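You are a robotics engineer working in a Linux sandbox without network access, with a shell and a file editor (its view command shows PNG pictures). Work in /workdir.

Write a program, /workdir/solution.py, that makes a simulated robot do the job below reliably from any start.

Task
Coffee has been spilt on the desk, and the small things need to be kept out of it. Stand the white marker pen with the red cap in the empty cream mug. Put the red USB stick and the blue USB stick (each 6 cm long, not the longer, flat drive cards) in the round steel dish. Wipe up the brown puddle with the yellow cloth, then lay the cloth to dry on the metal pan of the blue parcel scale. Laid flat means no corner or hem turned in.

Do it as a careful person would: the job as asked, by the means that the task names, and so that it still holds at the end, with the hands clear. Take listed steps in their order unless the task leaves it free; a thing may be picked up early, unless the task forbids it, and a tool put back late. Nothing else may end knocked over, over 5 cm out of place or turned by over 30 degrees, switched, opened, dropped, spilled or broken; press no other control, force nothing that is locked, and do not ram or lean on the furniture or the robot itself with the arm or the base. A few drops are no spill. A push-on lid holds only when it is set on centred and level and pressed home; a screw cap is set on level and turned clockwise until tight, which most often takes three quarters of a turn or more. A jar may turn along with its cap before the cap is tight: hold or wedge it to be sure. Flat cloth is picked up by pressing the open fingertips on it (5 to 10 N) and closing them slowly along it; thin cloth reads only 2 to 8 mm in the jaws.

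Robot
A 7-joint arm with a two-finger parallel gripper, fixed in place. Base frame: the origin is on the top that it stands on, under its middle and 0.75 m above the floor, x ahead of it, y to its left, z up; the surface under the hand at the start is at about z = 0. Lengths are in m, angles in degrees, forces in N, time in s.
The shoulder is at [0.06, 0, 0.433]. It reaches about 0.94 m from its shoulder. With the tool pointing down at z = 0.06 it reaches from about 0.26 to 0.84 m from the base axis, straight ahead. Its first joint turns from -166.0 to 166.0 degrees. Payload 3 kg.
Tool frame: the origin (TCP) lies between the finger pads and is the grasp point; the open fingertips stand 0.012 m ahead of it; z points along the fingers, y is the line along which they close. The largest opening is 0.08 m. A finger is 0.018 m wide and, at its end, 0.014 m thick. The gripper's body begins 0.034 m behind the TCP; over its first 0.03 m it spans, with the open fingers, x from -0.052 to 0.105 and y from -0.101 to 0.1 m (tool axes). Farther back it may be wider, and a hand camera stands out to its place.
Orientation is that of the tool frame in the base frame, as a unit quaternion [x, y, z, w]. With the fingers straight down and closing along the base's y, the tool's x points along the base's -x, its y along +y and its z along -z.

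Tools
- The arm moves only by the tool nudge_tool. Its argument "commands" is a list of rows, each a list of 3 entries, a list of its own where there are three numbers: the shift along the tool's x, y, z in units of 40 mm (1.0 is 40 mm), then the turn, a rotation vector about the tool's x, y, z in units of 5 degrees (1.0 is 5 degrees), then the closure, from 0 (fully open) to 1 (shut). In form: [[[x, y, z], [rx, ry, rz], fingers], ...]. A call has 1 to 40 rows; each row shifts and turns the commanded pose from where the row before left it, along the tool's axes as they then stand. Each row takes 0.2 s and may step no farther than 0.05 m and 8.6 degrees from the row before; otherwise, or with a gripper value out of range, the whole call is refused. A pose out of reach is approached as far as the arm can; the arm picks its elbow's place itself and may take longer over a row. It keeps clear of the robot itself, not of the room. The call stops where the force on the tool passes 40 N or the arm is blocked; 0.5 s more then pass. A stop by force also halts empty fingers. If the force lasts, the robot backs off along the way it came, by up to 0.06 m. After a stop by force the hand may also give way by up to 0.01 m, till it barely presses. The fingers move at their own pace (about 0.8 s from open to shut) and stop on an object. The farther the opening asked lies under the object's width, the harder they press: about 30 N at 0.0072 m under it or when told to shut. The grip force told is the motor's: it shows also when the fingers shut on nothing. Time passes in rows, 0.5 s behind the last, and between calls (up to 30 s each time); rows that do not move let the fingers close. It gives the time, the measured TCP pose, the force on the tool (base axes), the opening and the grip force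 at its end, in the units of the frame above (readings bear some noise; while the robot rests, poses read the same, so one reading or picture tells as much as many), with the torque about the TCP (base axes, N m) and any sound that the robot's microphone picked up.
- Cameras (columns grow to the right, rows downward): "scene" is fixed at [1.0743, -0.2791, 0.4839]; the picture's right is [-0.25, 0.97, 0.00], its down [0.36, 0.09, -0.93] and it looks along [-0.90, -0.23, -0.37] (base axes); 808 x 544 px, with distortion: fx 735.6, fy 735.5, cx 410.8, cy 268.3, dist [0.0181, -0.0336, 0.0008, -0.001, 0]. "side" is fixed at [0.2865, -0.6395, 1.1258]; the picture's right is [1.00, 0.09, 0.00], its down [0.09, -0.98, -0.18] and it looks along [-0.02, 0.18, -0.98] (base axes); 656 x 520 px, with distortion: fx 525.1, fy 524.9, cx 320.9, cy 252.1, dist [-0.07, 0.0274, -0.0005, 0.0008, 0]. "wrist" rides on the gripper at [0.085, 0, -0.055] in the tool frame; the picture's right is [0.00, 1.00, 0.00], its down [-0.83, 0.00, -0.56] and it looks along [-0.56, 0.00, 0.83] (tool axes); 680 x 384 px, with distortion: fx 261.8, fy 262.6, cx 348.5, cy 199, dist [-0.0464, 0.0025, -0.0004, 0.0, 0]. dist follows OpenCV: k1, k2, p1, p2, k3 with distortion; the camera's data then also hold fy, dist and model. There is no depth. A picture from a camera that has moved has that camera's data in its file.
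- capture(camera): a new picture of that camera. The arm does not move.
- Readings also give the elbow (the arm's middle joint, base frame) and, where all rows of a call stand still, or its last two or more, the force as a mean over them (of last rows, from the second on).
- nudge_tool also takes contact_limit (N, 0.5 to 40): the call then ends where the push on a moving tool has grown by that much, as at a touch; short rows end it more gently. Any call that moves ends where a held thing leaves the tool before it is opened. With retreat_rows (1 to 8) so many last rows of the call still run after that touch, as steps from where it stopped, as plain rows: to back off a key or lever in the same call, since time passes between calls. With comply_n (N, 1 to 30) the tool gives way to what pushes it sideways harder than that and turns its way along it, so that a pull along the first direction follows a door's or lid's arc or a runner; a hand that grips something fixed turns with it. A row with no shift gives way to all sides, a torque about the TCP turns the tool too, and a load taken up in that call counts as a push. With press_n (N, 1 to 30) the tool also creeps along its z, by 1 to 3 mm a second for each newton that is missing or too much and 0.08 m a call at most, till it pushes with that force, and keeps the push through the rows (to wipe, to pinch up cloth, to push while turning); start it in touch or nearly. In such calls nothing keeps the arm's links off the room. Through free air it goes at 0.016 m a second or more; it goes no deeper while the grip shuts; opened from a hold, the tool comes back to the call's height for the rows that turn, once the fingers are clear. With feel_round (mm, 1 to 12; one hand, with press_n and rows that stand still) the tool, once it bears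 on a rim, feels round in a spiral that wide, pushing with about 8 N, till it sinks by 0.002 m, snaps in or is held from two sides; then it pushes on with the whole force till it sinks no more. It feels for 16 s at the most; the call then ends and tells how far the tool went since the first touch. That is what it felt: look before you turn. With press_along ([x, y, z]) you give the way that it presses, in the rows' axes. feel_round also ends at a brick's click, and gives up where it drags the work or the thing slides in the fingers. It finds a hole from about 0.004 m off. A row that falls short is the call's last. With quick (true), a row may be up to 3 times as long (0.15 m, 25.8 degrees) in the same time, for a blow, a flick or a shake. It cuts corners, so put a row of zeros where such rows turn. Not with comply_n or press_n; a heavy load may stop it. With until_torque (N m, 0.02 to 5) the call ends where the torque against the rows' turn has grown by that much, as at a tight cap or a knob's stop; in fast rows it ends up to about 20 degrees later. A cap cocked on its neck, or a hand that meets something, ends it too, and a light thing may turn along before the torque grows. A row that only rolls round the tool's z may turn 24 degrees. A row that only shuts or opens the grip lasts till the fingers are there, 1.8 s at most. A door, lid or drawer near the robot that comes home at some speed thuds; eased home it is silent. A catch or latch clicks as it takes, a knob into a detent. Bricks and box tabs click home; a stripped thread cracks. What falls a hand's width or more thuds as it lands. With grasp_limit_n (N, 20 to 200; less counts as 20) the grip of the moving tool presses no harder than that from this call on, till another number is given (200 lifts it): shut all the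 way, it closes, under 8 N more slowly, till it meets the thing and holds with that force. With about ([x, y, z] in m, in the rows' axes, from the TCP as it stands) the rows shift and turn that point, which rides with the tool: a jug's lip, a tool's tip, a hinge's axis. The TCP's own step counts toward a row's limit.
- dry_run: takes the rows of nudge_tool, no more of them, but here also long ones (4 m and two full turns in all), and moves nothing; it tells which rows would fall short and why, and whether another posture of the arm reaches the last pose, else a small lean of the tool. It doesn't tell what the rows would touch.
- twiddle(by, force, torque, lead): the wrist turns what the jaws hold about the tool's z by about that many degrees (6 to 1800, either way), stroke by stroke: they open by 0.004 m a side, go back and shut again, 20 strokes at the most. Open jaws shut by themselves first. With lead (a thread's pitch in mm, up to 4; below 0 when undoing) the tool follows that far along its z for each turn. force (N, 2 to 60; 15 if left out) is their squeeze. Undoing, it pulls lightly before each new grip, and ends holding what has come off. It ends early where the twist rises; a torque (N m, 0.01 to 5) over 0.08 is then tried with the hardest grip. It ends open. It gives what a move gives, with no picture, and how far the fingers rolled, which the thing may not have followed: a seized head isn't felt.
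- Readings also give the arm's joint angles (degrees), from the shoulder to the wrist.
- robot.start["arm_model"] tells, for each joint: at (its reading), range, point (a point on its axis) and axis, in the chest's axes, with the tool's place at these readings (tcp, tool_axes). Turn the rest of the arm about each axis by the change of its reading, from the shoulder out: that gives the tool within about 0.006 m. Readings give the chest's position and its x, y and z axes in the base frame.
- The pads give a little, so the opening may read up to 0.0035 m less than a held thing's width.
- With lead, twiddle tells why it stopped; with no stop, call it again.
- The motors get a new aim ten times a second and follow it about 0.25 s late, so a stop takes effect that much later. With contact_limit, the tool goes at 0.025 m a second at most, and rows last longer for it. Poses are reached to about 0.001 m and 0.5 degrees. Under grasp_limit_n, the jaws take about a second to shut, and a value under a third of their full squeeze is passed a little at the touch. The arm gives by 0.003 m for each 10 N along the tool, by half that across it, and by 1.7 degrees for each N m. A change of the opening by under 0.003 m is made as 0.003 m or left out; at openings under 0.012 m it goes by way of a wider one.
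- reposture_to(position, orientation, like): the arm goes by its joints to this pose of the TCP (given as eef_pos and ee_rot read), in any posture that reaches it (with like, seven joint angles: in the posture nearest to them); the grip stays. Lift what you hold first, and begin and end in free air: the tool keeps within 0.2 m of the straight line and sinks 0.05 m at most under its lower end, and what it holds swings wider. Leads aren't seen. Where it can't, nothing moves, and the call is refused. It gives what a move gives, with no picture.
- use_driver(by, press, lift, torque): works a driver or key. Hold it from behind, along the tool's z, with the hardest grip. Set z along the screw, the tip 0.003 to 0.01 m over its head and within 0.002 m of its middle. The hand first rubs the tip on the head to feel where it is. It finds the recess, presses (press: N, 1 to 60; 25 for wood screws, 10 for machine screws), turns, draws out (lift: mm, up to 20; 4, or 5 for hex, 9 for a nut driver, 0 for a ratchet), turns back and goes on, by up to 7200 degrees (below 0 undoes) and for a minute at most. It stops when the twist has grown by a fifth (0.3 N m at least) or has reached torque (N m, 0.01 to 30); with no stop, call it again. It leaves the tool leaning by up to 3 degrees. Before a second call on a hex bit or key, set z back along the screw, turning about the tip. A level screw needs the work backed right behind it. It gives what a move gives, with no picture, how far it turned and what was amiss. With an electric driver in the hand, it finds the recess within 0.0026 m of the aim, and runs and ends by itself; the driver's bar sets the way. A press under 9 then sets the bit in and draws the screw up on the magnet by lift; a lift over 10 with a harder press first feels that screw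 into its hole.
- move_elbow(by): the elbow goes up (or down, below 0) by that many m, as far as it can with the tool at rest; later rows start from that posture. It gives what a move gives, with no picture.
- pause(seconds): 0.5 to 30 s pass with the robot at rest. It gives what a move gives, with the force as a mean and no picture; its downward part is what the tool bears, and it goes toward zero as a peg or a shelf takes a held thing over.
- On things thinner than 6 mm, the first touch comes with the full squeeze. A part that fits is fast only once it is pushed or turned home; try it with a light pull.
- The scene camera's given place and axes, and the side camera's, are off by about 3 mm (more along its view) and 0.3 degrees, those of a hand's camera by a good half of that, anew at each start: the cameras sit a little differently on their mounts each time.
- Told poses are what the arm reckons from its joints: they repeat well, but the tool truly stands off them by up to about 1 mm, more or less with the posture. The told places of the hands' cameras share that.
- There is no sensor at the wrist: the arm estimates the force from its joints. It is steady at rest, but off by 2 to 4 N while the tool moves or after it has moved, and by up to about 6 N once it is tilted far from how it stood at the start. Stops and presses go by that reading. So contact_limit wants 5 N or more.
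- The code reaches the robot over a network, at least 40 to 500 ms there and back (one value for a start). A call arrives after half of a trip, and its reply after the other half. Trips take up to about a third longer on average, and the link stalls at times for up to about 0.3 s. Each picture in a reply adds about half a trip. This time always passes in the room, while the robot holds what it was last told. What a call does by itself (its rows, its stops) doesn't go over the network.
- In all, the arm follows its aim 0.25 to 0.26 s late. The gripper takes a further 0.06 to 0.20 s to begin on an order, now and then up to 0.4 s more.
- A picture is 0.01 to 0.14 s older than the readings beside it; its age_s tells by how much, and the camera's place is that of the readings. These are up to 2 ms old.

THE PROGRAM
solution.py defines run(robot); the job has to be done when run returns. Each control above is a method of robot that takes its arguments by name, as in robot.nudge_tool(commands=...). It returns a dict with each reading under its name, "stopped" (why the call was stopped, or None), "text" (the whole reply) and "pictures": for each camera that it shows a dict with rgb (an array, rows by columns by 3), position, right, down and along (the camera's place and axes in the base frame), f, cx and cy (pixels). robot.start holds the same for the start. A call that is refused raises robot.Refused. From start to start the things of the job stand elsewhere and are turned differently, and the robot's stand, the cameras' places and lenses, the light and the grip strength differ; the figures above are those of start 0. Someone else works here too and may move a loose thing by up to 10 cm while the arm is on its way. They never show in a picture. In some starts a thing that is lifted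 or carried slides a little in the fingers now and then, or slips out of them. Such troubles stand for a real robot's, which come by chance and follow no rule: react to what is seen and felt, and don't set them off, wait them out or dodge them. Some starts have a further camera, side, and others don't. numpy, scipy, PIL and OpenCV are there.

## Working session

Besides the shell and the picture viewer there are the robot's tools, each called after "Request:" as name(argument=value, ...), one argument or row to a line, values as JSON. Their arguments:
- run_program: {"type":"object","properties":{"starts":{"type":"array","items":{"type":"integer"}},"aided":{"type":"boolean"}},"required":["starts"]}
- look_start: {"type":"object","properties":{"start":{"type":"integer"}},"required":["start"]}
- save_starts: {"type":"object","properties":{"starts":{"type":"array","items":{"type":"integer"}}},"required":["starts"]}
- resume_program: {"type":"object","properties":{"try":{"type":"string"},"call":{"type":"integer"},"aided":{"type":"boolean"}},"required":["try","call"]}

Start 0 reads:
time: 0.0
eef_pos: [0.3009, -0.3809, 0.2683]
ee_rot: [0.0, 1.0, -0.001, 0.0]
ft_force: [0.0, 0.0, 0.0]
wrist_torque: [0.0, 0.0, 0.0]
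finger_gap: 0.08
gripper_force: 0.0
joint angles: [-57.7, -0.2, 0.0, 146.6, 0.0, 33.6, -57.6]
elbow: [0.1031, -0.069, 0.749]
chest position: [-0.0001, 0.0001, 0.433]
chest axes: [[1.0, 0.0, 0.0], [0.0, 1.0, 0.0], [0.0, 0.0, 1.0]]
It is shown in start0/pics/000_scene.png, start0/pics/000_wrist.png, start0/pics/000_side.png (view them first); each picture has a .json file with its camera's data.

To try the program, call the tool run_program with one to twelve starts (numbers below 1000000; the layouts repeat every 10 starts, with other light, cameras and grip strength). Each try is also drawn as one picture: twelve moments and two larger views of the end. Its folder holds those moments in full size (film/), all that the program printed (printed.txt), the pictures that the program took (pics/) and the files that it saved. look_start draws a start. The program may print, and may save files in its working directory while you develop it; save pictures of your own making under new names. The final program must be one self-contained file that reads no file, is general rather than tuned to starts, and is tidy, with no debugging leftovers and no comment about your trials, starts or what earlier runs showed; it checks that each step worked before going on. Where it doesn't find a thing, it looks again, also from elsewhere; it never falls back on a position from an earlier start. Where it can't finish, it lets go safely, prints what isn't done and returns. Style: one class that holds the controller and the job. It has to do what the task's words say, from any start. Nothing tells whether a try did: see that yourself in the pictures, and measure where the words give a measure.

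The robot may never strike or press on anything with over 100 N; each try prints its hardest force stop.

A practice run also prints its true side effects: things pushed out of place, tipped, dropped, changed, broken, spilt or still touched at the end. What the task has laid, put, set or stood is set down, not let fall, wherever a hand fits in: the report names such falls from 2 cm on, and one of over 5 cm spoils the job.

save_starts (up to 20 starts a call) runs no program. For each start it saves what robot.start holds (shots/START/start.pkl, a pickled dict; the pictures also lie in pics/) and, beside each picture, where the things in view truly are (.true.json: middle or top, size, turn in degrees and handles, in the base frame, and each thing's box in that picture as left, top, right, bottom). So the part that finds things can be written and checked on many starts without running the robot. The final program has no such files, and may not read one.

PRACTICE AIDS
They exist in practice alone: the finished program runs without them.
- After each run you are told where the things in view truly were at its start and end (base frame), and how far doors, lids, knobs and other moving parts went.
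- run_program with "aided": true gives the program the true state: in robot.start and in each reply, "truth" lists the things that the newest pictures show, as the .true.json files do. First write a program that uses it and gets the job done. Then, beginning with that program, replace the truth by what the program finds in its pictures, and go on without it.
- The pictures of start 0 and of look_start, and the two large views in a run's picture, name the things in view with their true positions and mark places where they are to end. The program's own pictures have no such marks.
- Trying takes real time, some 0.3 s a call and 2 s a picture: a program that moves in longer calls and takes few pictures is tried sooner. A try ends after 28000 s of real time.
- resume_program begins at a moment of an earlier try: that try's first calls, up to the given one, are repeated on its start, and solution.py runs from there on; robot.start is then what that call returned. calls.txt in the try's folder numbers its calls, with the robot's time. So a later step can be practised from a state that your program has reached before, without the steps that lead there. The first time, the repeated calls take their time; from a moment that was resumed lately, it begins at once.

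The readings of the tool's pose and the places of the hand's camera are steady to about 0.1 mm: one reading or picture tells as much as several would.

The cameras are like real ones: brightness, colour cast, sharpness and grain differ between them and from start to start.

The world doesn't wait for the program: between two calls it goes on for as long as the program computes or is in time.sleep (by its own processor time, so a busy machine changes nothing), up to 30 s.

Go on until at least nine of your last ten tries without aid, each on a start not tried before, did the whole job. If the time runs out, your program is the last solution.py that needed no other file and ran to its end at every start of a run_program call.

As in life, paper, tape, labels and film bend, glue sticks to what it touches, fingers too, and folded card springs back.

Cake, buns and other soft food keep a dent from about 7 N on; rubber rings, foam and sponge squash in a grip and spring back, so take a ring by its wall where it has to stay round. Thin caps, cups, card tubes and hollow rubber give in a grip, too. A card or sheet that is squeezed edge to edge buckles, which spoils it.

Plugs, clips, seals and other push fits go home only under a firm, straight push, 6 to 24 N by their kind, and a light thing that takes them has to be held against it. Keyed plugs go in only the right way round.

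```bash
cd /workdir; ls -laR . | head -50; for f in start0/pics/*.json; do echo $f; cat $f; echo; done; nproc; python3 -V; pip list 2>/dev/null
```

```text
.:
total 16
drwxr-xr-x  4 agent agent 4096 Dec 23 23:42 .
drwxr-xr-x 22 root  root  4096 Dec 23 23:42 ..
drwxr-xr-x  2 agent agent 4096 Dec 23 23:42 pics
drwxr-xr-x  3 agent agent 4096 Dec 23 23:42 start0

./pics:
total 8
drwxr-xr-x 2 agent agent 4096 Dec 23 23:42 .
drwxr-xr-x 4 agent agent 4096 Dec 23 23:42 ..

./start0:
total 12
drwxr-xr-x 3 agent agent 4096 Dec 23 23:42 .
drwxr-xr-x 4 agent agent 4096 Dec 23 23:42 ..
drwxr-xr-x 2 agent agent 4096 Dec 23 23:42 pics

./start0/pics:
total 1380
drwxr-xr-x 2 agent agent   4096 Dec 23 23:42 .
drwxr-xr-x 3 agent agent   4096 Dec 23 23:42 ..
-rw-r--r-- 1 agent agent    277 Jan  1  1970 000_scene.json
-rw-r--r-- 1 agent agent 505512 Jan  1  1970 000_scene.png
-rw-r--r-- 1 agent agent    275 Jan  1  1970 000_side.json
-rw-r--r-- 1 agent agent 482862 Jan  1  1970 000_side.png
-rw-r--r-- 1 agent agent    273 Jan  1  1970 000_wrist.json
-rw-r--r-- 1 agent agent 399897 Jan  1  1970 000_wrist.png
start0/pics/000_scene.json
{"position": [1.0743, -0.2791, 0.4839], "right": [-0.2512, 0.9679, 0.0], "down": [0.3554, 0.0922, -0.9302], "along": [-0.9003, -0.2337, -0.3671], "f": 735.6, "cx": 410.8, "cy": 268.3, "fy": 735.5, "dist": [0.0181, -0.0336, 0.0008, -0.001, 0], "model": "radial", "age_s": 0.092}
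start0/pics/000_side.json
{"position": [0.2865, -0.6395, 1.1258], "right": [0.9955, 0.0947, 0.0], "down": [0.0932, -0.9797, -0.1774], "along": [-0.0168, 0.1766, -0.9841], "f": 525.1, "cx": 320.9, "cy": 252.1, "fy": 524.9, "dist": [-0.07, 0.0274, -0.0005, 0.0008, 0], "model": "radial", "age_s": 0.112}
start0/pics/000_wrist.json
{"position": [0.2155, -0.3805, 0.3225], "right": [-0.0015, 1.0, -0.0024], "down": [0.8269, 0.0026, 0.5623], "along": [0.5624, -0.001, -0.8269], "f": 261.8, "cx": 348.5, "cy": 199.0, "fy": 262.6, "dist": [-0.0464, 0.0025, -0.0004, 0.0, 0], "model": "radial", "age_s": 0.092}
2
Python 3.13.15
```

View /workdir/start0/pics/000_scene.png

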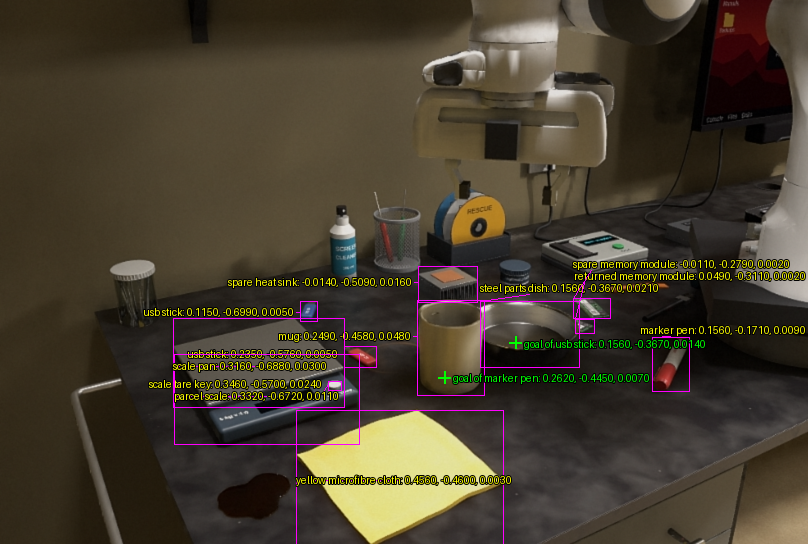

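View /workdir/start0/pics/000_wrist.png

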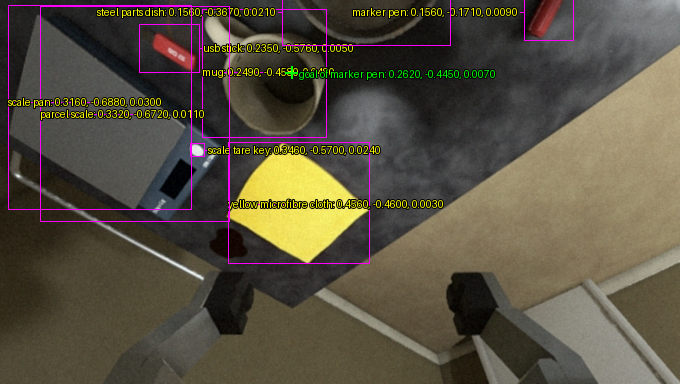

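View /workdir/start0/pics/000_side.png

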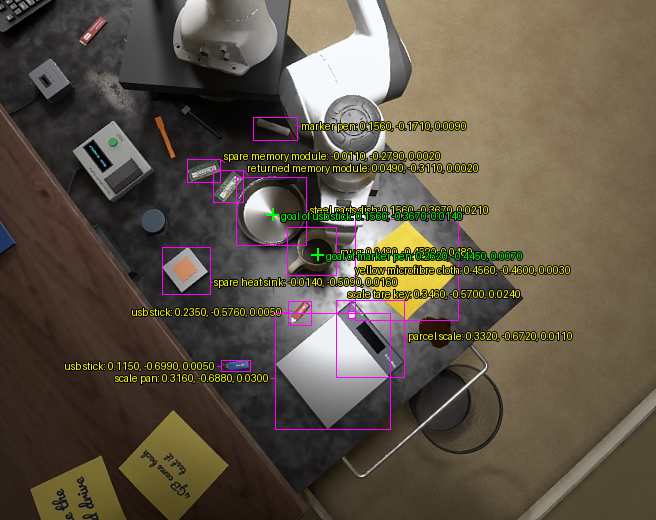

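Request:
save_starts(
  starts=[0,1,2,3,4,5,6,7,8,9,10,11,12,13,14,15,16,17,18,19],
)

```text
shots/0: start.pkl, pics/000_scene.true.json, pics/000_wrist.true.json, pics/000_side.true.json
shots/1: start.pkl, pics/000_scene.true.json, pics/000_wrist.true.json, pics/000_side.true.json
shots/2: start.pkl, pics/000_scene.true.json, pics/000_wrist.true.json, pics/000_side.true.json
shots/3: start.pkl, pics/000_scene.true.json, pics/000_wrist.true.json, pics/000_side.true.json
shots/4: start.pkl, pics/000_scene.true.json, pics/000_wrist.true.json, pics/000_side.true.json
shots/5: start.pkl, pics/000_scene.true.json, pics/000_wrist.true.json, pics/000_side.true.json
shots/6: start.pkl, pics/000_scene.true.json, pics/000_wrist.true.json, pics/000_side.true.json
shots/7: start.pkl, pics/000_scene.true.json, pics/000_wrist.true.json, pics/000_side.true.json
shots/8: start.pkl, pics/000_scene.true.json, pics/000_wrist.true.json, pics/000_side.true.json
shots/9: start.pkl, pics/000_scene.true.json, pics/000_wrist.true.json, pics/000_side.true.json
shots/10: start.pkl, pics/000_scene.true.json, pics/000_wrist.true.json, pics/000_side.true.json
shots/11: start.pkl, pics/000_scene.true.json, pics/000_wrist.true.json, pics/000_side.true.json
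shots/12: start.pkl, pics/000_scene.true.json, pics/000_wrist.true.json, pics/000_side.true.json
shots/13: start.pkl, pics/000_scene.true.json, pics/000_wrist.true.json, pics/000_side.true.json
shots/14: start.pkl, pics/000_scene.true.json, pics/000_wrist.true.json, pics/000_side.true.json
shots/15: start.pkl, pics/000_scene.true.json, pics/000_wrist.true.json, pics/000_side.true.json
shots/16: start.pkl, pics/000_scene.true.json, pics/000_wrist.true.json, pics/000_side.true.json
shots/17: start.pkl, pics/000_scene.true.json, pics/000_wrist.true.json, pics/000_side.true.json
shots/18: start.pkl, pics/000_scene.true.json, pics/000_wrist.true.json, pics/000_side.true.json
shots/19: start.pkl, pics/000_scene.true.json, pics/000_wrist.true.json, pics/000_side.true.json
```

```bash
cd /workdir; ls -la shots/0 shots/0/pics; cat shots/0/pics/000_scene.true.json; echo; python3 -c "
import pickle,numpy as np
d=pickle.load(open('shots/0/start.pkl','rb'))
for k,v in d.items():
    if k=='pictures':
        for c,p in v.items():
            print(c,{a:(b if a!='rgb' else (b.shape,b.dtype)) for a,b in p.items()})
    else: print(k,repr(v))
import cv2,scipy,PIL
print(cv2.__version__,scipy.__version__,np.__version__,PIL.__version__)
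"; free -g; python3 -c "import matplotlib" ; python3 -c "import sklearn"; python3 -c "import torch"; which gcc g++
```

```text
shots/0:
total 3068
drwxr-xr-x  3 agent agent    4096 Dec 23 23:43 .
drwxr-xr-x 22 agent agent    4096 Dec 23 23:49 ..
drwxr-xr-x  2 agent agent    4096 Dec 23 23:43 pics
-rw-r--r--  1 agent agent 3128765 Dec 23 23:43 start.pkl

shots/0/pics:
total 1400
drwxr-xr-x 2 agent agent   4096 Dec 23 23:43 .
drwxr-xr-x 3 agent agent   4096 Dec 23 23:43 ..
-rw-r--r-- 1 agent agent    277 Jan  1  1970 000_scene.json
-rw-r--r-- 1 agent agent 507714 Jan  1  1970 000_scene.png
-rw-r--r-- 1 agent agent   2629 Jan  1  1970 000_scene.true.json
-rw-r--r-- 1 agent agent    275 Jan  1  1970 000_side.json
-rw-r--r-- 1 agent agent 475164 Jan  1  1970 000_side.png
-rw-r--r-- 1 agent agent   2629 Jan  1  1970 000_side.true.json
-rw-r--r-- 1 agent agent    273 Jan  1  1970 000_wrist.json
-rw-r--r-- 1 agent agent 413264 Jan  1  1970 000_wrist.png
-rw-r--r-- 1 agent agent   2500 Jan  1  1970 000_wrist.true.json
{"time_s": 0.0, "things": [{"name": "marker pen", "centre": [0.156, -0.171, 0.009], "size": [0.135, 0.02, 0.018], "yaw": -15.0, "tilt": 0, "foot_top_z": [0.0, 0.018], "box": [652, 337, 689, 391]}, {"name": "mug", "top": [0.262, -0.445, 0.007], "size": [0.051, 0.051], "yaw": -135.0}, {"name": "usb stick", "centre": [0.235, -0.576, 0.005], "size": [0.058, 0.018, 0.009], "yaw": -125.0, "tilt": 0, "foot_top_z": [0.0, 0.009], "box": [344, 346, 376, 367]}, {"name": "dish", "top": [0.156, -0.367, 0.014], "size": [0.094, 0.094], "yaw": -138.0}, {"name": "usb stick", "centre": [0.115, -0.699, 0.005], "size": [0.058, 0.018, 0.009], "yaw": -168.0, "tilt": 0, "foot_top_z": [0.0, 0.009], "box": [300, 301, 317, 321]}, {"name": "yellow microfibre cloth", "centre": [0.456, -0.46,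 0.003], "corners": [[0.346, -0.467, 0.003], [0.465, -0.569, 0.005], [0.57, -0.452, 0.003], [0.451, -0.35, 0.006]], "top_z": 0.006, "own_corners": [[0.57, -0.452, 0.003], [0.451, -0.35, 0.006], [0.346, -0.467, 0.003], [0.465, -0.569, 0.005]], "lies_open": 1.0, "box": [296, 410, 503, 548]}, {"name": "parcel scale pan", "top": [0.317, -0.687, 0.032], "size": [0.166, 0.16], "yaw": 135.0}, {"name": "mug", "centre": [0.249, -0.458, 0.048], "size": [0.116, 0.078, 0.095], "yaw": -135.0, "tilt": 0, "foot_top_z": [0.0, 0.095], "handles": [[0.211, -0.496, 0.056]], "box": [417, 300, 484, 395]}, {"name": "steel parts dish", "centre": [0.156, -0.367, 0.021], "size": [0.15, 0.146, 0.042], "yaw": -138.0, "tilt": 0, "foot_top_z": [0.0, 0.042], "box": [480, 301, 579, 367]}, {"name": "scale tare key", "centre": [0.346, -0.57, 0.024], "handles": [[0.346, -0.57, 0.026]], "moves": "slides", "axis": [0.0, 0.0, -1.0], "now": -0.0, "shut_open": [0.0, 0.002], "box": [328, 381, 341, 390]}, {"name": "returned memory module", "centre": [0.049, -0.311, 0.002], "size": [0.03, 0.07, 0.003], "yaw": 149.0, "tilt": 0, "foot_top_z": [0.0, 0.003], "box": [575, 319, 594, 333]}, {"name": "parcel scale", "centre": [0.332, -0.672, 0.011], "size": [0.17, 0.21, 0.022], "yaw": 135.0, "tilt": 0, "foot_top_z": [0.0, 0.022], "box": [174, 354, 359, 444]}, {"name": "scale pan", "centre": [0.316, -0.688, 0.03], "moves": "slides", "axis": [0.0, 0.0, -1.0], "now": -0.0, "shut_open": [0.0, 0.004], "box": [173, 318, 344, 407]}, {"name": "spare memory module", "centre": [-0.011, -0.279, 0.002], "size": [0.03, 0.07, 0.003], "yaw": 116.0, "tilt": 0, "foot_top_z": [0.0, 0.003], "box": [573, 298, 610, 318]}, {"name": "spare heat sink", "centre": [-0.014, -0.509, 0.016], "size": [0.07, 0.07, 0.031], "yaw": 135.0, "tilt": 0, "foot_top_z":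 [0.0, 0.031], "box": [418, 266, 477, 302]}]}
stopped None
text 'time: 0.0\neef_pos: [0.3009, -0.3809, 0.2683]\nee_rot: [0.0, 1.0, -0.001, 0.0]\nft_force: [0.0, 0.0, 0.0]\nwrist_torque: [0.0, 0.0, 0.0]\nfinger_gap: 0.08\ngripper_force: 0.0\njoint angles: [-57.7, -0.2, 0.0, 146.6, 0.0, 33.6, -57.6]\nelbow: [0.1031, -0.069, 0.749]\nchest position: [-0.0001, 0.0001, 0.433]\nchest axes: [[1.0, 0.0, 0.0], [0.0, 1.0, 0.0], [0.0, 0.0, 1.0]]'
time 0.0
eef_pos [0.3009, -0.3809, 0.2683]
ee_rot [0.0, 1.0, -0.001, 0.0]
ft_force [0.0, 0.0, 0.0]
wrist_torque [0.0, 0.0, 0.0]
finger_gap 0.08
gripper_force 0.0
joint angles [-57.7, -0.2, 0.0, 146.6, 0.0, 33.6, -57.6]
elbow [0.1031, -0.069, 0.749]
chest position [-0.0001, 0.0001, 0.433]
chest axes [[1.0, 0.0, 0.0], [0.0, 1.0, 0.0], [0.0, 0.0, 1.0]]
scene {'position': array([ 1.0743, -0.2791,  0.4839]), 'right': array([-0.2512,  0.9679,  0.    ]), 'down': array([ 0.3554,  0.0922, -0.9302]), 'along': array([-0.9003, -0.2337, -0.3671]), 'f': 735.6, 'cx': 410.8, 'cy': 268.3, 'fy': 735.5, 'dist': array([ 0.0181, -0.0336,  0.0008, -0.001 ,  0.    ]), 'model': 'radial', 'age_s': 0.092, 'rgb': ((544, 808, 3), dtype('uint8'))}
wrist {'position': array([ 0.2155, -0.3805,  0.3225]), 'right': array([-0.0015,  1.    , -0.0024]), 'down': array([0.8269, 0.0026, 0.5623]), 'along': array([ 0.5624, -0.001 , -0.8269]), 'f': 261.8, 'cx': 348.5, 'cy': 199.0, 'fy': 262.6, 'dist': array([-0.0464,  0.0025, -0.0004,  0.    ,  0.    ]), 'model': 'radial', 'age_s': 0.092, 'rgb': ((384, 680, 3), dtype('uint8'))}
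side {'position': array([ 0.2865, -0.6395,  1.1258]), 'right': array([0.9955, 0.0947, 0.    ]), 'down': array([ 0.0932, -0.9797, -0.1774]), 'along': array([-0.0168,  0.1766, -0.9841]), 'f': 525.1, 'cx': 320.9, 'cy': 252.1, 'fy': 524.9, 'dist': array([-0.07  ,  0.0274, -0.0005,  0.0008,  0.    ]), 'model': 'radial', 'age_s': 0.112, 'rgb': ((520, 656, 3), dtype('uint8'))}
arm_model {'at': [-57.69, -0.22, 0.01, 146.61, -0.04, 33.55, -57.62], 'range': [[-164.0, 164.0], [-99.0, 99.0], [-164.0, 164.0], [6.0, 174.0], [-164.0, 164.0], [-33.0, 179.0], [-209.0, 119.0]], 'point': [[0.06, 0.0, 0.0], [0.06, 0.0, 0.0], [0.0594, 0.001, 0.316], [0.1035, -0.0687, 0.3163], [0.2538, -0.3064, 0.0422], [0.2538, -0.3064, 0.0422], [0.301, -0.3808, -0.0647]], 'axis': [[0.0, 0.0, 1.0], [0.8452, 0.5345, 0.0], [-0.002, 0.0032, 1.0], [0.8451, 0.5346, 0.0], [0.2959, -0.4678, -0.8328], [0.8448, 0.5351, -0.0003], [0.0002, -0.001, -1.0]], 'slides': [False, False, False, False, False, False, False], 'tcp': [0.301, -0.3809, -0.1647], 'tool_axes': [[-1.0, 0.0006, -0.0002], [0.0006, 1.0, -0.001], [0.0002, -0.001, -1.0]]}
4.12.0 1.16.1 2.3.5 12.3.0
               total        used        free      shared  buff/cache   available
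Mem:               3           0           3           0           0           3
Swap:              0           0           0Traceback (most recent call last):
  File "<string>", line 1, in <module>
    import matplotlib
ModuleNotFoundError: No module named 'matplotlib'
Traceback (most recent call last):
  File "<string>", line 1, in <module>
    import sklearn
ModuleNotFoundError: No module named 'sklearn'
Traceback (most recent call last):
  File "<string>", line 1, in <module>
    import torch
ModuleNotFoundError: No module named 'torch'
which: no gcc in (/usr/local/sbin:/usr/local/bin:/usr/sbin:/usr/bin:/sbin:/bin)
which: no g++ in (/usr/local/sbin:/usr/local/bin:/usr/sbin:/usr/bin:/sbin:/bin)
```

```bash
cd /workdir; mkdir -p v; cat > mont.py <<'E'
import pickle,numpy as np,cv2,json
def load(s): return pickle.load(open(f'shots/{s}/start.pkl','rb'))
if __name__=='__main__':
  for cam in ['scene','side','wrist']:
    for g,ss in enumerate([range(0,4),range(4,8),range(8,12),range(12,16),range(16,20)]):
        ims=[cv2.resize(load(s)['pictures'][cam]['rgb'][:,:,::-1],{'scene':(808,544),'side':(656,520),'wrist':(680,384)}[cam]) for s in ss]
        cv2.imwrite(f'v/{cam}{g}.png',np.vstack([np.hstack(ims[:2]),np.hstack(ims[2:])]))
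  for s in range(20):
    d=load(s)
    print(s,d['eef_pos'],d['ee_rot'],d['joint angles'])
    for c,p in d['pictures'].items(): print('   ',c,p['rgb'].shape,p['position'],p['along'],p['f'],p['model'],p['dist'])
    T={}
    for c in d['pictures']:
        for t in json.load(open(f'shots/{s}/pics/000_{c}.true.json'))['things']:
            T[(t['name'],str(t.get('centre',t.get('top'))))]=t
    for t in T.values(): print('      ',t['name'],t.get('centre',t.get('top')),t.get('size'),t.get('yaw'),t.get('corners',''))
E
python3 mont.py > v/all.txt; head -230 v/all.txt
```

```text
0 [0.3009, -0.3809, 0.2683] [0.0, 1.0, -0.001, 0.0] [-57.7, -0.2, 0.0, 146.6, 0.0, 33.6, -57.6]
    scene (544, 808, 3) [ 1.0743 -0.2791  0.4839] [-0.9003 -0.2337 -0.3671] 735.6 radial [ 0.0181 -0.0336  0.0008 -0.001   0.    ]
    wrist (384, 680, 3) [ 0.2155 -0.3805  0.3225] [ 0.5624 -0.001  -0.8269] 261.8 radial [-0.0464  0.0025 -0.0004  0.      0.    ]
    side (520, 656, 3) [ 0.2865 -0.6395  1.1258] [-0.0168  0.1766 -0.9841] 525.1 radial [-0.07    0.0274 -0.0005  0.0008  0.    ]
       marker pen [0.156, -0.171, 0.009] [0.135, 0.02, 0.018] -15.0 
       mug [0.262, -0.445, 0.007] [0.051, 0.051] -135.0 
       usb stick [0.235, -0.576, 0.005] [0.058, 0.018, 0.009] -125.0 
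       dish [0.156, -0.367, 0.014] [0.094, 0.094] -138.0 
       usb stick [0.115, -0.699, 0.005] [0.058, 0.018, 0.009] -168.0 
       yellow microfibre cloth [0.456, -0.46, 0.003] None None [[0.346, -0.467, 0.003], [0.465, -0.569, 0.005], [0.57, -0.452, 0.003], [0.451, -0.35, 0.006]]
       parcel scale pan [0.317, -0.687, 0.032] [0.166, 0.16] 135.0 
       mug [0.249, -0.458, 0.048] [0.116, 0.078, 0.095] -135.0 
       steel parts dish [0.156, -0.367, 0.021] [0.15, 0.146, 0.042] -138.0 
       scale tare key [0.346, -0.57, 0.024] None None 
       returned memory module [0.049, -0.311, 0.002] [0.03, 0.07, 0.003] 149.0 
       parcel scale [0.332, -0.672, 0.011] [0.17, 0.21, 0.022] 135.0 
       scale pan [0.316, -0.688, 0.03] None None 
       spare memory module [-0.011, -0.279, 0.002] [0.03, 0.07, 0.003] 116.0 
       spare heat sink [-0.014, -0.509, 0.016] [0.07, 0.07, 0.031] 135.0 
1 [0.3051, -0.3124, 0.3409] [0.0, 1.0, 0.0, 0.0] [-51.8, -18.5, 0.0, 153.1, 0.0, 45.4, -51.8]
    scene (544, 808, 3) [-0.0493  0.9854  0.7167] [ 0.3586 -0.8227 -0.4411] 735.6 radial [ 0.0181 -0.0336  0.0008 -0.001   0.    ]
    wrist (384, 680, 3) [ 0.2201 -0.3122  0.3951] [ 0.5606  0.0011 -0.8281] 261.8 radial [-0.0464  0.0025 -0.0004  0.      0.    ]
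    side (520, 656, 3) [0.6505 0.0469 1.128 ] [-0.1955 -0.0775 -0.9776] 550.8 radial [-0.07    0.0274 -0.0005  0.0008  0.    ]
       marker pen [0.274, 0.112, 0.009] [0.135, 0.02, 0.018] 3.0 
       mug [0.542, -0.151, 0.007] [0.051, 0.051] 165.0 
       usb stick [0.499, -0.253, 0.005] [0.058, 0.018, 0.009] 152.0 
       dish [0.37, -0.21, 0.014] [0.094, 0.094] 180.0 
       usb stick [0.552, -0.404, 0.005] [0.058, 0.018, 0.009] 13.0 
       yellow microfibre cloth [0.648, -0.004, 0.003] None None [[0.575, -0.086, 0.003], [0.732, -0.074, 0.005], [0.723, 0.083, 0.003], [0.566, 0.071, 0.006]]
       parcel scale pan [0.71, -0.262, 0.032] [0.166, 0.16] 180.0 
       rescue disc [0.22, -0.47, 0.063] [0.12, 0.12, 0.001] 180.0 
       paste pot lid [0.22, -0.36, 0.023] [0.053, 0.052, 0.009] 180.0 
       spare heat sink [0.35, -0.37, 0.016] [0.07, 0.07, 0.031] 180.0 
       spray head [0.47, -0.51, 0.124] None None 
       thermal paste pot [0.22, -0.36, 0.012] [0.048, 0.048, 0.024] 180.0 
       backup disc [0.22, -0.498, 0.063] [0.12, 0.12, 0.001] 180.0 
       steel parts dish [0.37, -0.21, 0.021] [0.15, 0.146, 0.042] 180.0 
       drivers disc [0.22, -0.526, 0.063] [0.12, 0.12, 0.001] 180.0 
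       returned memory module [0.255, -0.185, 0.002] [0.03, 0.07, 0.003] -166.0 
2 [0.3992, -0.0185, 0.3131] [0.0, 1.0, 0.0, 0.0] [-2.3, -26.0, -0.9, 164.5, -0.6, 41.5, -2.7]
    scene (544, 808, 3) [-0.5291  0.8551  0.559 ] [ 0.7602 -0.5565 -0.3351] 735.6 radial [ 0.0181 -0.0336  0.0008 -0.001   0.    ]
    wrist (384, 680, 3) [ 0.3145 -0.0182  0.3675] [ 0.5623  0.0022 -0.8269] 261.8 radial [-0.0464  0.0025 -0.0004  0.      0.    ]
    side (520, 656, 3) [0.4673 0.2637 1.0481] [-0.0168 -0.0818 -0.9965] 467.0 radial [-0.07    0.0274 -0.0005  0.0008  0.    ]
       marker pen [0.25, 0.299, 0.009] [0.135, 0.02, 0.018] -33.0 
       mug [0.41, 0.226, 0.007] [0.051, 0.051] -45.0 
       usb stick [0.27, 0.157, 0.005] [0.058, 0.018, 0.009] -156.0 
       dish [0.375, 0.078, 0.014] [0.094, 0.094] -135.0 
       usb stick [0.556, 0.009, 0.005] [0.058, 0.018, 0.009] -2.0 
       yellow microfibre cloth [0.425, 0.42, 0.003] None None [[0.431, 0.311, 0.003], [0.534, 0.43, 0.005], [0.417, 0.535, 0.003], [0.314, 0.415, 0.006]]
       parcel scale pan [0.652, 0.282, 0.032] [0.166, 0.16] -135.0 
       spare heat sink [0.474, -0.049, 0.016] [0.07, 0.07, 0.031] -135.0 
       paste pot lid [0.375, -0.134, 0.023] [0.053, 0.052, 0.009] -135.0 
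       steel parts dish [0.375, 0.078, 0.021] [0.15, 0.146, 0.042] -135.0 
       rescue disc [0.452, -0.212, 0.063] [0.12, 0.12, 0.001] -135.0 
       thermal paste pot [0.375, -0.134, 0.012] [0.048, 0.048, 0.024] -135.0 
       spray head [0.658, -0.064, 0.124] None None 
       backup disc [0.472, -0.232, 0.063] [0.12, 0.12, 0.001] -135.0 
       returned memory module [0.276, 0.014, 0.002] [0.03, 0.07, 0.003] -121.0 
       blue microfibre cloth [0.53, -0.152, 0.603] None None [[0.601, -0.154, 0.604], [0.533, -0.074, 0.603], [0.458, -0.148, 0.606], [0.526, -0.227, 0.603]]
3 [0.3993, -0.0958, 0.3152] [-0.003, 1.0, 0.0, 0.0] [-15.3, -23.7, -0.5, 162.2, -0.3, 41.5, -15.8]
    scene (544, 808, 3) [0.9761 0.9181 0.5317] [-0.5263 -0.7306 -0.435 ] 735.6 radial [ 0.0181 -0.0336  0.0008 -0.001   0.    ]
    wrist (384, 680, 3) [ 0.3146 -0.0957  0.3695] [ 0.5605  0.0035 -0.8282] 261.8 radial [-0.0464  0.0025 -0.0004  0.      0.    ]
    side (520, 656, 3) [0.1652 0.3874 1.0679] [ 0.2414 -0.143  -0.9598] 538.5 radial [-0.07    0.0274 -0.0005  0.0008  0.    ]
       marker pen [0.198, 0.267, 0.009] [0.135, 0.02, 0.018] -111.0 
       mug [0.389, 0.211, 0.007] [0.051, 0.051] -146.0 
       usb stick [0.595, 0.235, 0.005] [0.058, 0.018, 0.009] 157.0 
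       dish [0.484, 0.091, 0.014] [0.094, 0.094] 45.0 
       usb stick [0.657, 0.12, 0.005] [0.058, 0.018, 0.009] -89.0 
       yellow microfibre cloth [0.496, 0.42, 0.003] None None [[0.502, 0.311, 0.003], [0.605, 0.43, 0.005], [0.488, 0.535, 0.003], [0.385, 0.415, 0.006]]
       parcel scale pan [0.723, 0.281, 0.032] [0.166, 0.16] -135.0 
       paste pot lid [0.445, -0.134, 0.023] [0.053, 0.052, 0.009] -135.0 
       rescue disc [0.523, -0.212, 0.063] [0.12, 0.12, 0.001] -135.0 
       thermal paste pot [0.445, -0.134, 0.012] [0.048, 0.048, 0.024] -135.0 
       backup disc [0.543, -0.232, 0.063] [0.12, 0.12, 0.001] -135.0 
       spare memory module [0.315, -0.046, 0.002] [0.03, 0.07, 0.003] -154.0 
       returned memory module [0.346, 0.014, 0.002] [0.03, 0.07, 0.003] -121.0 
       spare heat sink [0.544, -0.049, 0.016] [0.07, 0.07, 0.031] -135.0 
       drivers disc [0.563, -0.251, 0.063] [0.12, 0.12, 0.001] -135.0 
       test key [0.278, -0.25, 0.036] None None 
4 [0.4789, -0.0164, 0.2808] [0.001, 1.0, 0.0, 0.0] [10.8, -7.0, -13.4, 152.1, -2.7, 34.7, -0.2]
    scene (544, 808, 3) [0.3895 0.0137 1.1344] [ 0.1674 -0.1583 -0.9731] 601.1 radial [ 0.0181 -0.0336  0.0008 -0.001   0.    ]
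    wrist (384, 680, 3) [ 0.3935 -0.0157  0.3353] [ 5.619e-01 -4.000e-04 -8.272e-01] 261.8 radial [-0.0464  0.0025 -0.0004  0.      0.    ]
    side (520, 656, 3) [ 0.8491 -0.367   1.4221] [-0.2726  0.225  -0.9354] 583.5 radial [-0.07    0.0274 -0.0005  0.0008  0.    ]
       marker pen [0.264, 0.051, 0.009] [0.135, 0.02, 0.018] 5.0 
       mug [0.48, 0.089, 0.007] [0.051, 0.051] 157.0 
       usb stick [0.492, -0.216, 0.005] [0.058, 0.018, 0.009] -140.0 
       dish [0.37, -0.21, 0.014] [0.094, 0.094] 180.0 
       usb stick [0.725, -0.416, 0.005] [0.058, 0.018, 0.009] -104.0 
       yellow microfibre cloth [0.648, -0.004, 0.003] None None [[0.575, -0.086, 0.003], [0.732, -0.074, 0.005], [0.723, 0.083, 0.003], [0.566, 0.071, 0.006]]
       parcel scale pan [0.71, -0.262, 0.032] [0.166, 0.16] 180.0 
       mug [0.464, 0.096, 0.048] [0.116, 0.078, 0.095] 157.0 
       scale tare key [0.648, -0.158, 0.024] None None 
       steel parts dish [0.37, -0.21, 0.021] [0.15, 0.146, 0.042] 180.0 
       returned memory module [0.255, -0.185, 0.002] [0.03, 0.07, 0.003] -166.0 
       parcel scale [0.71, -0.24, 0.011] [0.17, 0.21, 0.022] 180.0 
       scale pan [0.71, -0.263, 0.03] None None 
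       spare memory module [0.19, -0.205, 0.002] [0.03, 0.07, 0.003] 161.0 
5 [0.4881, 0.1112, 0.2973] [0.0, 1.0, 0.0, 0.001] [12.0, -5.5, 2.6, 147.3, 0.4, 38.1, 14.3]
    scene (544, 808, 3) [0.2515 0.9983 0.4513] [ 0.2071 -0.9192 -0.3351] 646.6 radial [ 0.0181 -0.0336  0.0008 -0.001   0.    ]
    wrist (384, 680, 3) [0.4032 0.1117 0.3519] [ 0.5624 -0.0013 -0.8269] 261.8 radial [-0.0464  0.0025 -0.0004  0.      0.    ]
    side (520, 656, 3) [0.5216 0.5321 1.4057] [-0.0757 -0.2262 -0.9711] 661.6 radial [-0.07    0.0274 -0.0005  0.0008  0.    ]
       marker pen [0.266, 0.177, 0.009] [0.135, 0.02, 0.018] -171.0 
       mug [0.514, 0.121, 0.007] [0.051, 0.051] -45.0 
       usb stick [0.366, 0.156, 0.005] [0.058, 0.018, 0.009] -141.0 
       dish [0.41, 0.043, 0.014] [0.094, 0.094] -135.0 
       usb stick [0.724, -0.006, 0.005] [0.058, 0.018, 0.009] -111.0 
       yellow microfibre cloth [0.46, 0.385, 0.003] None None [[0.467, 0.276, 0.003], [0.569, 0.395, 0.005], [0.452, 0.499, 0.003], [0.35, 0.38, 0.006]]
       parcel scale pan [0.687, 0.246, 0.032] [0.166, 0.16] -135.0 
       mug [0.527, 0.108, 0.048] [0.116, 0.078, 0.095] -45.0 
       steel parts dish [0.41, 0.043, 0.021] [0.15, 0.146, 0.042] -135.0 
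       scale tare key [0.57, 0.276, 0.024] None None 
       spray head [0.693, -0.099, 0.124] None None 
       spare heat sink [0.509, -0.085, 0.016] [0.07, 0.07, 0.031] -135.0 
       scale pan [0.688, 0.246, 0.03] None None 
       returned memory module [0.311, -0.021, 0.002] [0.03, 0.07, 0.003] -121.0 
       parcel scale [0.672, 0.262, 0.011] [0.17, 0.21, 0.022] -135.0 
       screen cleaner [0.693, -0.099, 0.056] [0.042, 0.042, 0.112] -135.0 
6 [0.3185, 0.3886, 0.3681] [0.0, 1.0, 0.0, 0.0] [53.4, -9.2, 2.9, 139.1, 0.6, 50.1, 55.9]
    scene (544, 808, 3) [1.2596 0.6007 0.3904] [-0.8635 -0.4323 -0.2596] 735.6 radial [ 0.0181 -0.0336  0.0008 -0.001   0.    ]
    wrist (384, 680, 3) [0.2338 0.3883 0.4224] [ 5.610e-01 -2.000e-04 -8.278e-01] 261.8 radial [-0.0464  0.0025 -0.0004  0.      0.    ]
    side (520, 656, 3) [0.5539 0.2545 1.1127] [-0.1495 -0.0707 -0.9862] 436.8 radial [-0.07    0.0274 -0.0005  0.0008  0.    ]
       marker pen [0.209, 0.242, 0.009] [0.135, 0.02, 0.018] 84.0 
       mug [0.41, 0.226, 0.007] [0.051, 0.051] -45.0 
       usb stick [0.51, 0.131, 0.005] [0.058, 0.018, 0.009] -87.0 
       dish [0.375, 0.078, 0.014] [0.094, 0.094] -135.0 
       usb stick [0.716, 0.067, 0.005] [0.058, 0.018, 0.009] 4.0 
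       yellow microfibre cloth [0.425, 0.42, 0.003] None None [[0.431, 0.311, 0.003], [0.534, 0.43, 0.005], [0.417, 0.535, 0.003], [0.314, 0.415, 0.006]]
       parcel scale pan [0.652, 0.282, 0.032] [0.166, 0.16] -135.0 
       mug [0.423, 0.214, 0.048] [0.116, 0.078, 0.095] -45.0 
       scale tare key [0.535, 0.311, 0.024] None None 
7 [0.4063, -0.0584, 0.3522] [-0.001, 1.0, 0.0, 0.0] [-8.9, -28.8, -0.7, 160.0, -0.5, 48.9, -9.3]
    scene (544, 808, 3) [0.1056 0.9786 0.3702] [ 0.3717 -0.8954 -0.2453] 682.1 radial [ 0.0181 -0.0336  0.0008 -0.001   0.    ]
    wrist (384, 680, 3) [ 0.3214 -0.0588  0.4064] [ 5.634e-01 -7.000e-04 -8.262e-01] 261.8 radial [-0.0464  0.0025 -0.0004  0.      0.    ]
    side (520, 656, 3) [0.3918 0.4356 1.0693] [ 0.0477 -0.3024 -0.952 ] 573.6 radial [-0.07    0.0274 -0.0005  0.0008  0.    ]
       marker pen [0.309, 0.302, 0.009] [0.135, 0.02, 0.018] 129.0 
       mug [0.467, 0.171, 0.007] [0.051, 0.051] -40.0 
       usb stick [0.56, 0.075, 0.005] [0.058, 0.018, 0.009] 28.0 
       dish [0.332, 0.106, 0.014] [0.094, 0.094] 134.0 
       usb stick [0.792, -0.032, 0.005] [0.058, 0.018, 0.009] -98.0 
       yellow microfibre cloth [0.46, 0.385, 0.003] None None [[0.467, 0.276, 0.003], [0.569, 0.395, 0.005], [0.452, 0.499, 0.003], [0.35, 0.38, 0.006]]
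       parcel scale pan [0.687, 0.246, 0.032] [0.166, 0.16] -135.0 
       paste pot lid [0.41, -0.17, 0.023] [0.053, 0.052, 0.009] -135.0 
       spare heat sink [0.509, -0.085, 0.016] [0.07, 0.07, 0.031] -135.0 
       rescue disc [0.488, -0.247, 0.063] [0.12, 0.12, 0.001] -135.0 
       thermal paste pot [0.41, -0.17, 0.012] [0.048, 0.048, 0.024] -135.0 
       returned memory module [0.311, -0.021, 0.002] [0.03, 0.07, 0.003] -121.0 
       spray head [0.693, -0.099, 0.124] None None 
       backup disc [0.508, -0.267, 0.063] [0.12, 0.12, 0.001] -135.0 
       spare memory module [0.279, -0.081, 0.002] [0.03, 0.07, 0.003] -154.0 
       steel parts dish [0.332, 0.106, 0.021] [0.15, 0.146, 0.042] 134.0 
8 [0.4051, -0.3572, 0.3058] [0.001, 1.0, 0.0, 0.0] [-45.5, 1.8, -0.4, 136.7, 0.0, 41.4, -45.9]
    scene (544, 808, 3) [0.686  0.5703 0.5175] [-0.2036 -0.8909 -0.4061] 735.6 radial [ 0.0181 -0.0336  0.0008 -0.001   0.    ]
    wrist (384, 680, 3) [ 0.3197 -0.3571  0.3601] [ 5.618e-01 -6.000e-04 -8.273e-01] 261.8 radial [-0.0464  0.0025 -0.0004  0.      0.    ]
    side (520, 656, 3) [ 0.6607 -0.0619  1.0801] [-0.1506 -0.1551 -0.9764] 661.6 radial [-0.07    0.0274 -0.0005  0.0008  0.    ]
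       marker pen [0.259, -0.093, 0.009] [0.135, 0.02, 0.018] -93.0 
       mug [0.45, -0.18, 0.007] [0.051, 0.051] -90.0 
       usb stick [0.513, -0.3, 0.005] [0.058, 0.018, 0.009] 27.0 
       dish [0.32, -0.26, 0.014] [0.094, 0.094] 180.0 
       usb stick [0.559, -0.541, 0.005] [0.058, 0.018, 0.009] 47.0 
       yellow microfibre cloth [0.598, -0.054, 0.003] None None [[0.525, -0.136, 0.003], [0.682, -0.124, 0.005], [0.673, 0.033, 0.003], [0.516, 0.021, 0.006]]
       parcel scale pan [0.66, -0.312, 0.032] [0.166, 0.16] 180.0 
       spray head [0.42, -0.56, 0.124] None None 
       spare heat sink [0.3, -0.42, 0.016] [0.07, 0.07, 0.031] 180.0 
       mug [0.45, -0.198, 0.048] [0.116, 0.078, 0.095] -90.0 
       steel parts dish [0.32, -0.26, 0.021] [0.15, 0.146, 0.042] 180.0 
       screen cleaner [0.42, -0.56, 0.056] [0.042, 0.042, 0.112] 180.0 
       pen pot [0.31, -0.57, 0.049] [0.08, 0.08, 0.098] 180.0 
       red precision screwdriver [0.325, -0.593, 0.068] [0.01, 0.009, 0.13] -145.0 
       green precision screwdriver [0.289, -0.588, 0.068] [0.01, 0.009, 0.13] 130.0 
       paste pot lid [0.17, -0.41, 0.023] [0.053, 0.052, 0.009] 180.0 
9 [0.4078, -0.3239, 0.3521] [0.0, 1.0, 0.0, 0.0] [-41.9, -6.3, -1.0, 138.5, -0.2, 47.8, -42.8]
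    scene (544, 808, 3) [ 1.372  -0.1444  0.4644] [-0.931  -0.1367 -0.3384] 735.6 radial [ 0.0181 -0.0336  0.0008 -0.001   0.    ]
    wrist (384, 680, 3) [ 0.323  -0.3243  0.4066] [ 0.5631 -0.0013 -0.8264] 261.8 radial [-0.0464  0.0025 -0.0004  0.      0.    ]
    side (520, 656, 3) [ 0.5556 -0.1901  1.1359] [-0.0897  0.0934 -0.9916] 469.9 radial [-0.07    0.0274 -0.0005  0.0008  0.    ]
       marker pen [0.344, -0.023, 0.009] [0.135, 0.02, 0.018] 107.0 
       mug [0.514, -0.239, 0.007] [0.051, 0.051] -171.0 
       usb stick [0.443, -0.386, 0.005] [0.058, 0.018, 0.009] 46.0 
       dish [0.32, -0.26, 0.014] [0.094, 0.094] 180.0 
       usb stick [0.545, -0.577, 0.005] [0.058, 0.018, 0.009] -69.0 
       yellow microfibre cloth [0.598, -0.053, 0.003] None None [[0.525, -0.135, 0.003], [0.682, -0.124, 0.005], [0.673, 0.033, 0.003], [0.516, 0.021, 0.006]]
       parcel scale pan [0.66, -0.312, 0.032] [0.166, 0.16] 180.0 
       spray head [0.42, -0.56, 0.124] None None 
       mug [0.496, -0.242, 0.048] [0.116, 0.078, 0.095] -171.0 
       paper note [0.605, -0.483, 0.601] None None [[0.573, -0.526, 0.6], [0.648, -0.515, 0.6], [0.638, -0.44, 0.6], [0.562, -0.45, 0.6]]
       blue microfibre cloth [0.267, -0.532, 0.603] None None [[0.316, -0.583, 0.604], [0.324, -0.479, 0.603], [0.219, -0.479, 0.606], [0.211, -0.583, 0.603]]
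       steel parts dish [0.32, -0.26, 0.021] [0.15, 0.146, 0.042] 180.0 
       spare heat sink [0.3, -0.42, 0.016] [0.07, 0.07, 0.031] -180.0 
       screen cleaner [0.42, -0.56, 0.056] [0.042, 0.042, 0.112] -180.0 
       scale tare key [0.598, -0.208, 0.024] None None 
       pen pot [0.31, -0.57, 0.049] [0.08, 0.08, 0.098] -180.0 
10 [0.1397, -0.3745, 0.3045] [0.0, 1.0, 0.0, 0.0] [-76.9, -16.3, -1.2, 157.6, -0.6, 38.7, -77.6]
    scene (544, 808, 3) [0.9454 0.1084 0.3572] [-0.7722 -0.5994 -0.2106] 735.6 radial [ 0.0181 -0.0336  0.0008 -0.001   0.    ]
    wrist (384, 680, 3) [ 0.0551 -0.3748  0.3589] [ 5.617e-01 -6.000e-04 -8.273e-01] 261.8 radial [-0.0464  0.0025 -0.0004  0.      0.    ]
    side (520, 656, 3) [ 0.5001 -0.6335  1.0751] [-0.2453  0.107  -0.9635] 637.0 radial [-0.07    0.0274 -0.0005  0.0008  0.    ]
       marker pen [0.156, -0.171, 0.009] [0.135, 0.02, 0.018] -15.0 
       mug [0.262, -0.445, 0.007] [0.051, 0.051] -135.0 
       usb stick [0.235, -0.576, 0.005] [0.058, 0.018, 0.009] -125.0 
       dish [0.156, -0.367, 0.014] [0.094, 0.094] -138.0 
       usb stick [0.115, -0.699, 0.005] [0.058, 0.018, 0.009] -168.0 
       yellow microfibre cloth [0.456, -0.46, 0.003] None None [[0.346, -0.467, 0.003], [0.465, -0.569, 0.005], [0.57, -0.452, 0.003], [0.451, -0.35, 0.006]]
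       parcel scale pan [0.317, -0.687, 0.032] [0.166, 0.16] 135.0 
       steel parts dish [0.156, -0.367, 0.021] [0.15, 0.146, 0.042] -138.0 
       mug [0.249, -0.458, 0.048] [0.116, 0.078, 0.095] -135.0 
       returned memory module [0.049, -0.311, 0.002] [0.03, 0.07, 0.003] 149.0 
       spare memory module [-0.011, -0.279, 0.002] [0.03, 0.07, 0.003] 116.0 
       spare heat sink [-0.014, -0.509, 0.016] [0.07, 0.07, 0.031] 135.0 
       paste pot lid [-0.099, -0.41, 0.023] [0.053, 0.052, 0.009] 135.0 
       thermal paste pot [-0.099, -0.41, 0.012] [0.048, 0.048, 0.024] 135.0 
       scale tare key [0.346, -0.57, 0.024] None None 
       spray head [-0.028, -0.693, 0.124] None None 
11 [0.1825, -0.2818, 0.335] [0.0, 1.0, 0.001, 0.0] [-22.9, -50.3, -48.4, 165.6, -41.2, 60.6, -35.3]
    scene (544, 808, 3) [0.2647 1.1354 0.5648] [ 0.0922 -0.9449 -0.3142] 735.6 radial [ 0.0181 -0.0336  0.0008 -0.001   0.    ]
    wrist (384, 680, 3) [ 0.0977 -0.2817  0.3897] [ 0.5624  0.0016 -0.8268] 261.8 radial [-0.0464  0.0025 -0.0004  0.      0.    ]
    side (520, 656, 3) [0.7186 0.1274 1.0929] [-0.3088 -0.2077 -0.9282] 536.4 radial [-0.07    0.0274 -0.0005  0.0008  0.    ]
       marker pen [0.274, 0.112, 0.009] [0.135, 0.02, 0.018] 3.0 
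       mug [0.542, -0.151, 0.007] [0.051, 0.051] 165.0 
       usb stick [0.499, -0.253, 0.005] [0.058, 0.018, 0.009] 152.0 
       dish [0.37, -0.21, 0.014] [0.094, 0.094] 180.0 
       usb stick [0.552, -0.404, 0.005] [0.058, 0.018, 0.009] 13.0 
       yellow microfibre cloth [0.648, -0.004, 0.003] None None [[0.575, -0.086, 0.003], [0.732, -0.074, 0.005], [0.723, 0.083, 0.003], [0.566, 0.071, 0.006]]
       parcel scale pan [0.71, -0.262, 0.032] [0.166, 0.16] 180.0 
       paste pot lid [0.22, -0.36, 0.023] [0.053, 0.052, 0.009] 180.0 
       rescue disc [0.22, -0.47, 0.063] [0.12, 0.12, 0.001] 180.0 
       thermal paste pot [0.22, -0.36, 0.012] [0.048, 0.048, 0.024] 180.0 
       spare memory module [0.19, -0.205, 0.002] [0.03, 0.07, 0.003] 161.0 
       test key [0.02, -0.323, 0.036] None None 
       backup disc [0.22, -0.498, 0.063] [0.12, 0.12, 0.001] 180.0 
       memory tester [0.05, -0.35, 0.02] [0.15, 0.116, 0.04] 180.0 
       paste spreader [0.07, -0.225, 0.004] [0.11, 0.014, 0.007] 164.0 
       drawer tray [0.07, -0.478, 0.618] [0.3, 0.24, 0.035] 180.0 
```

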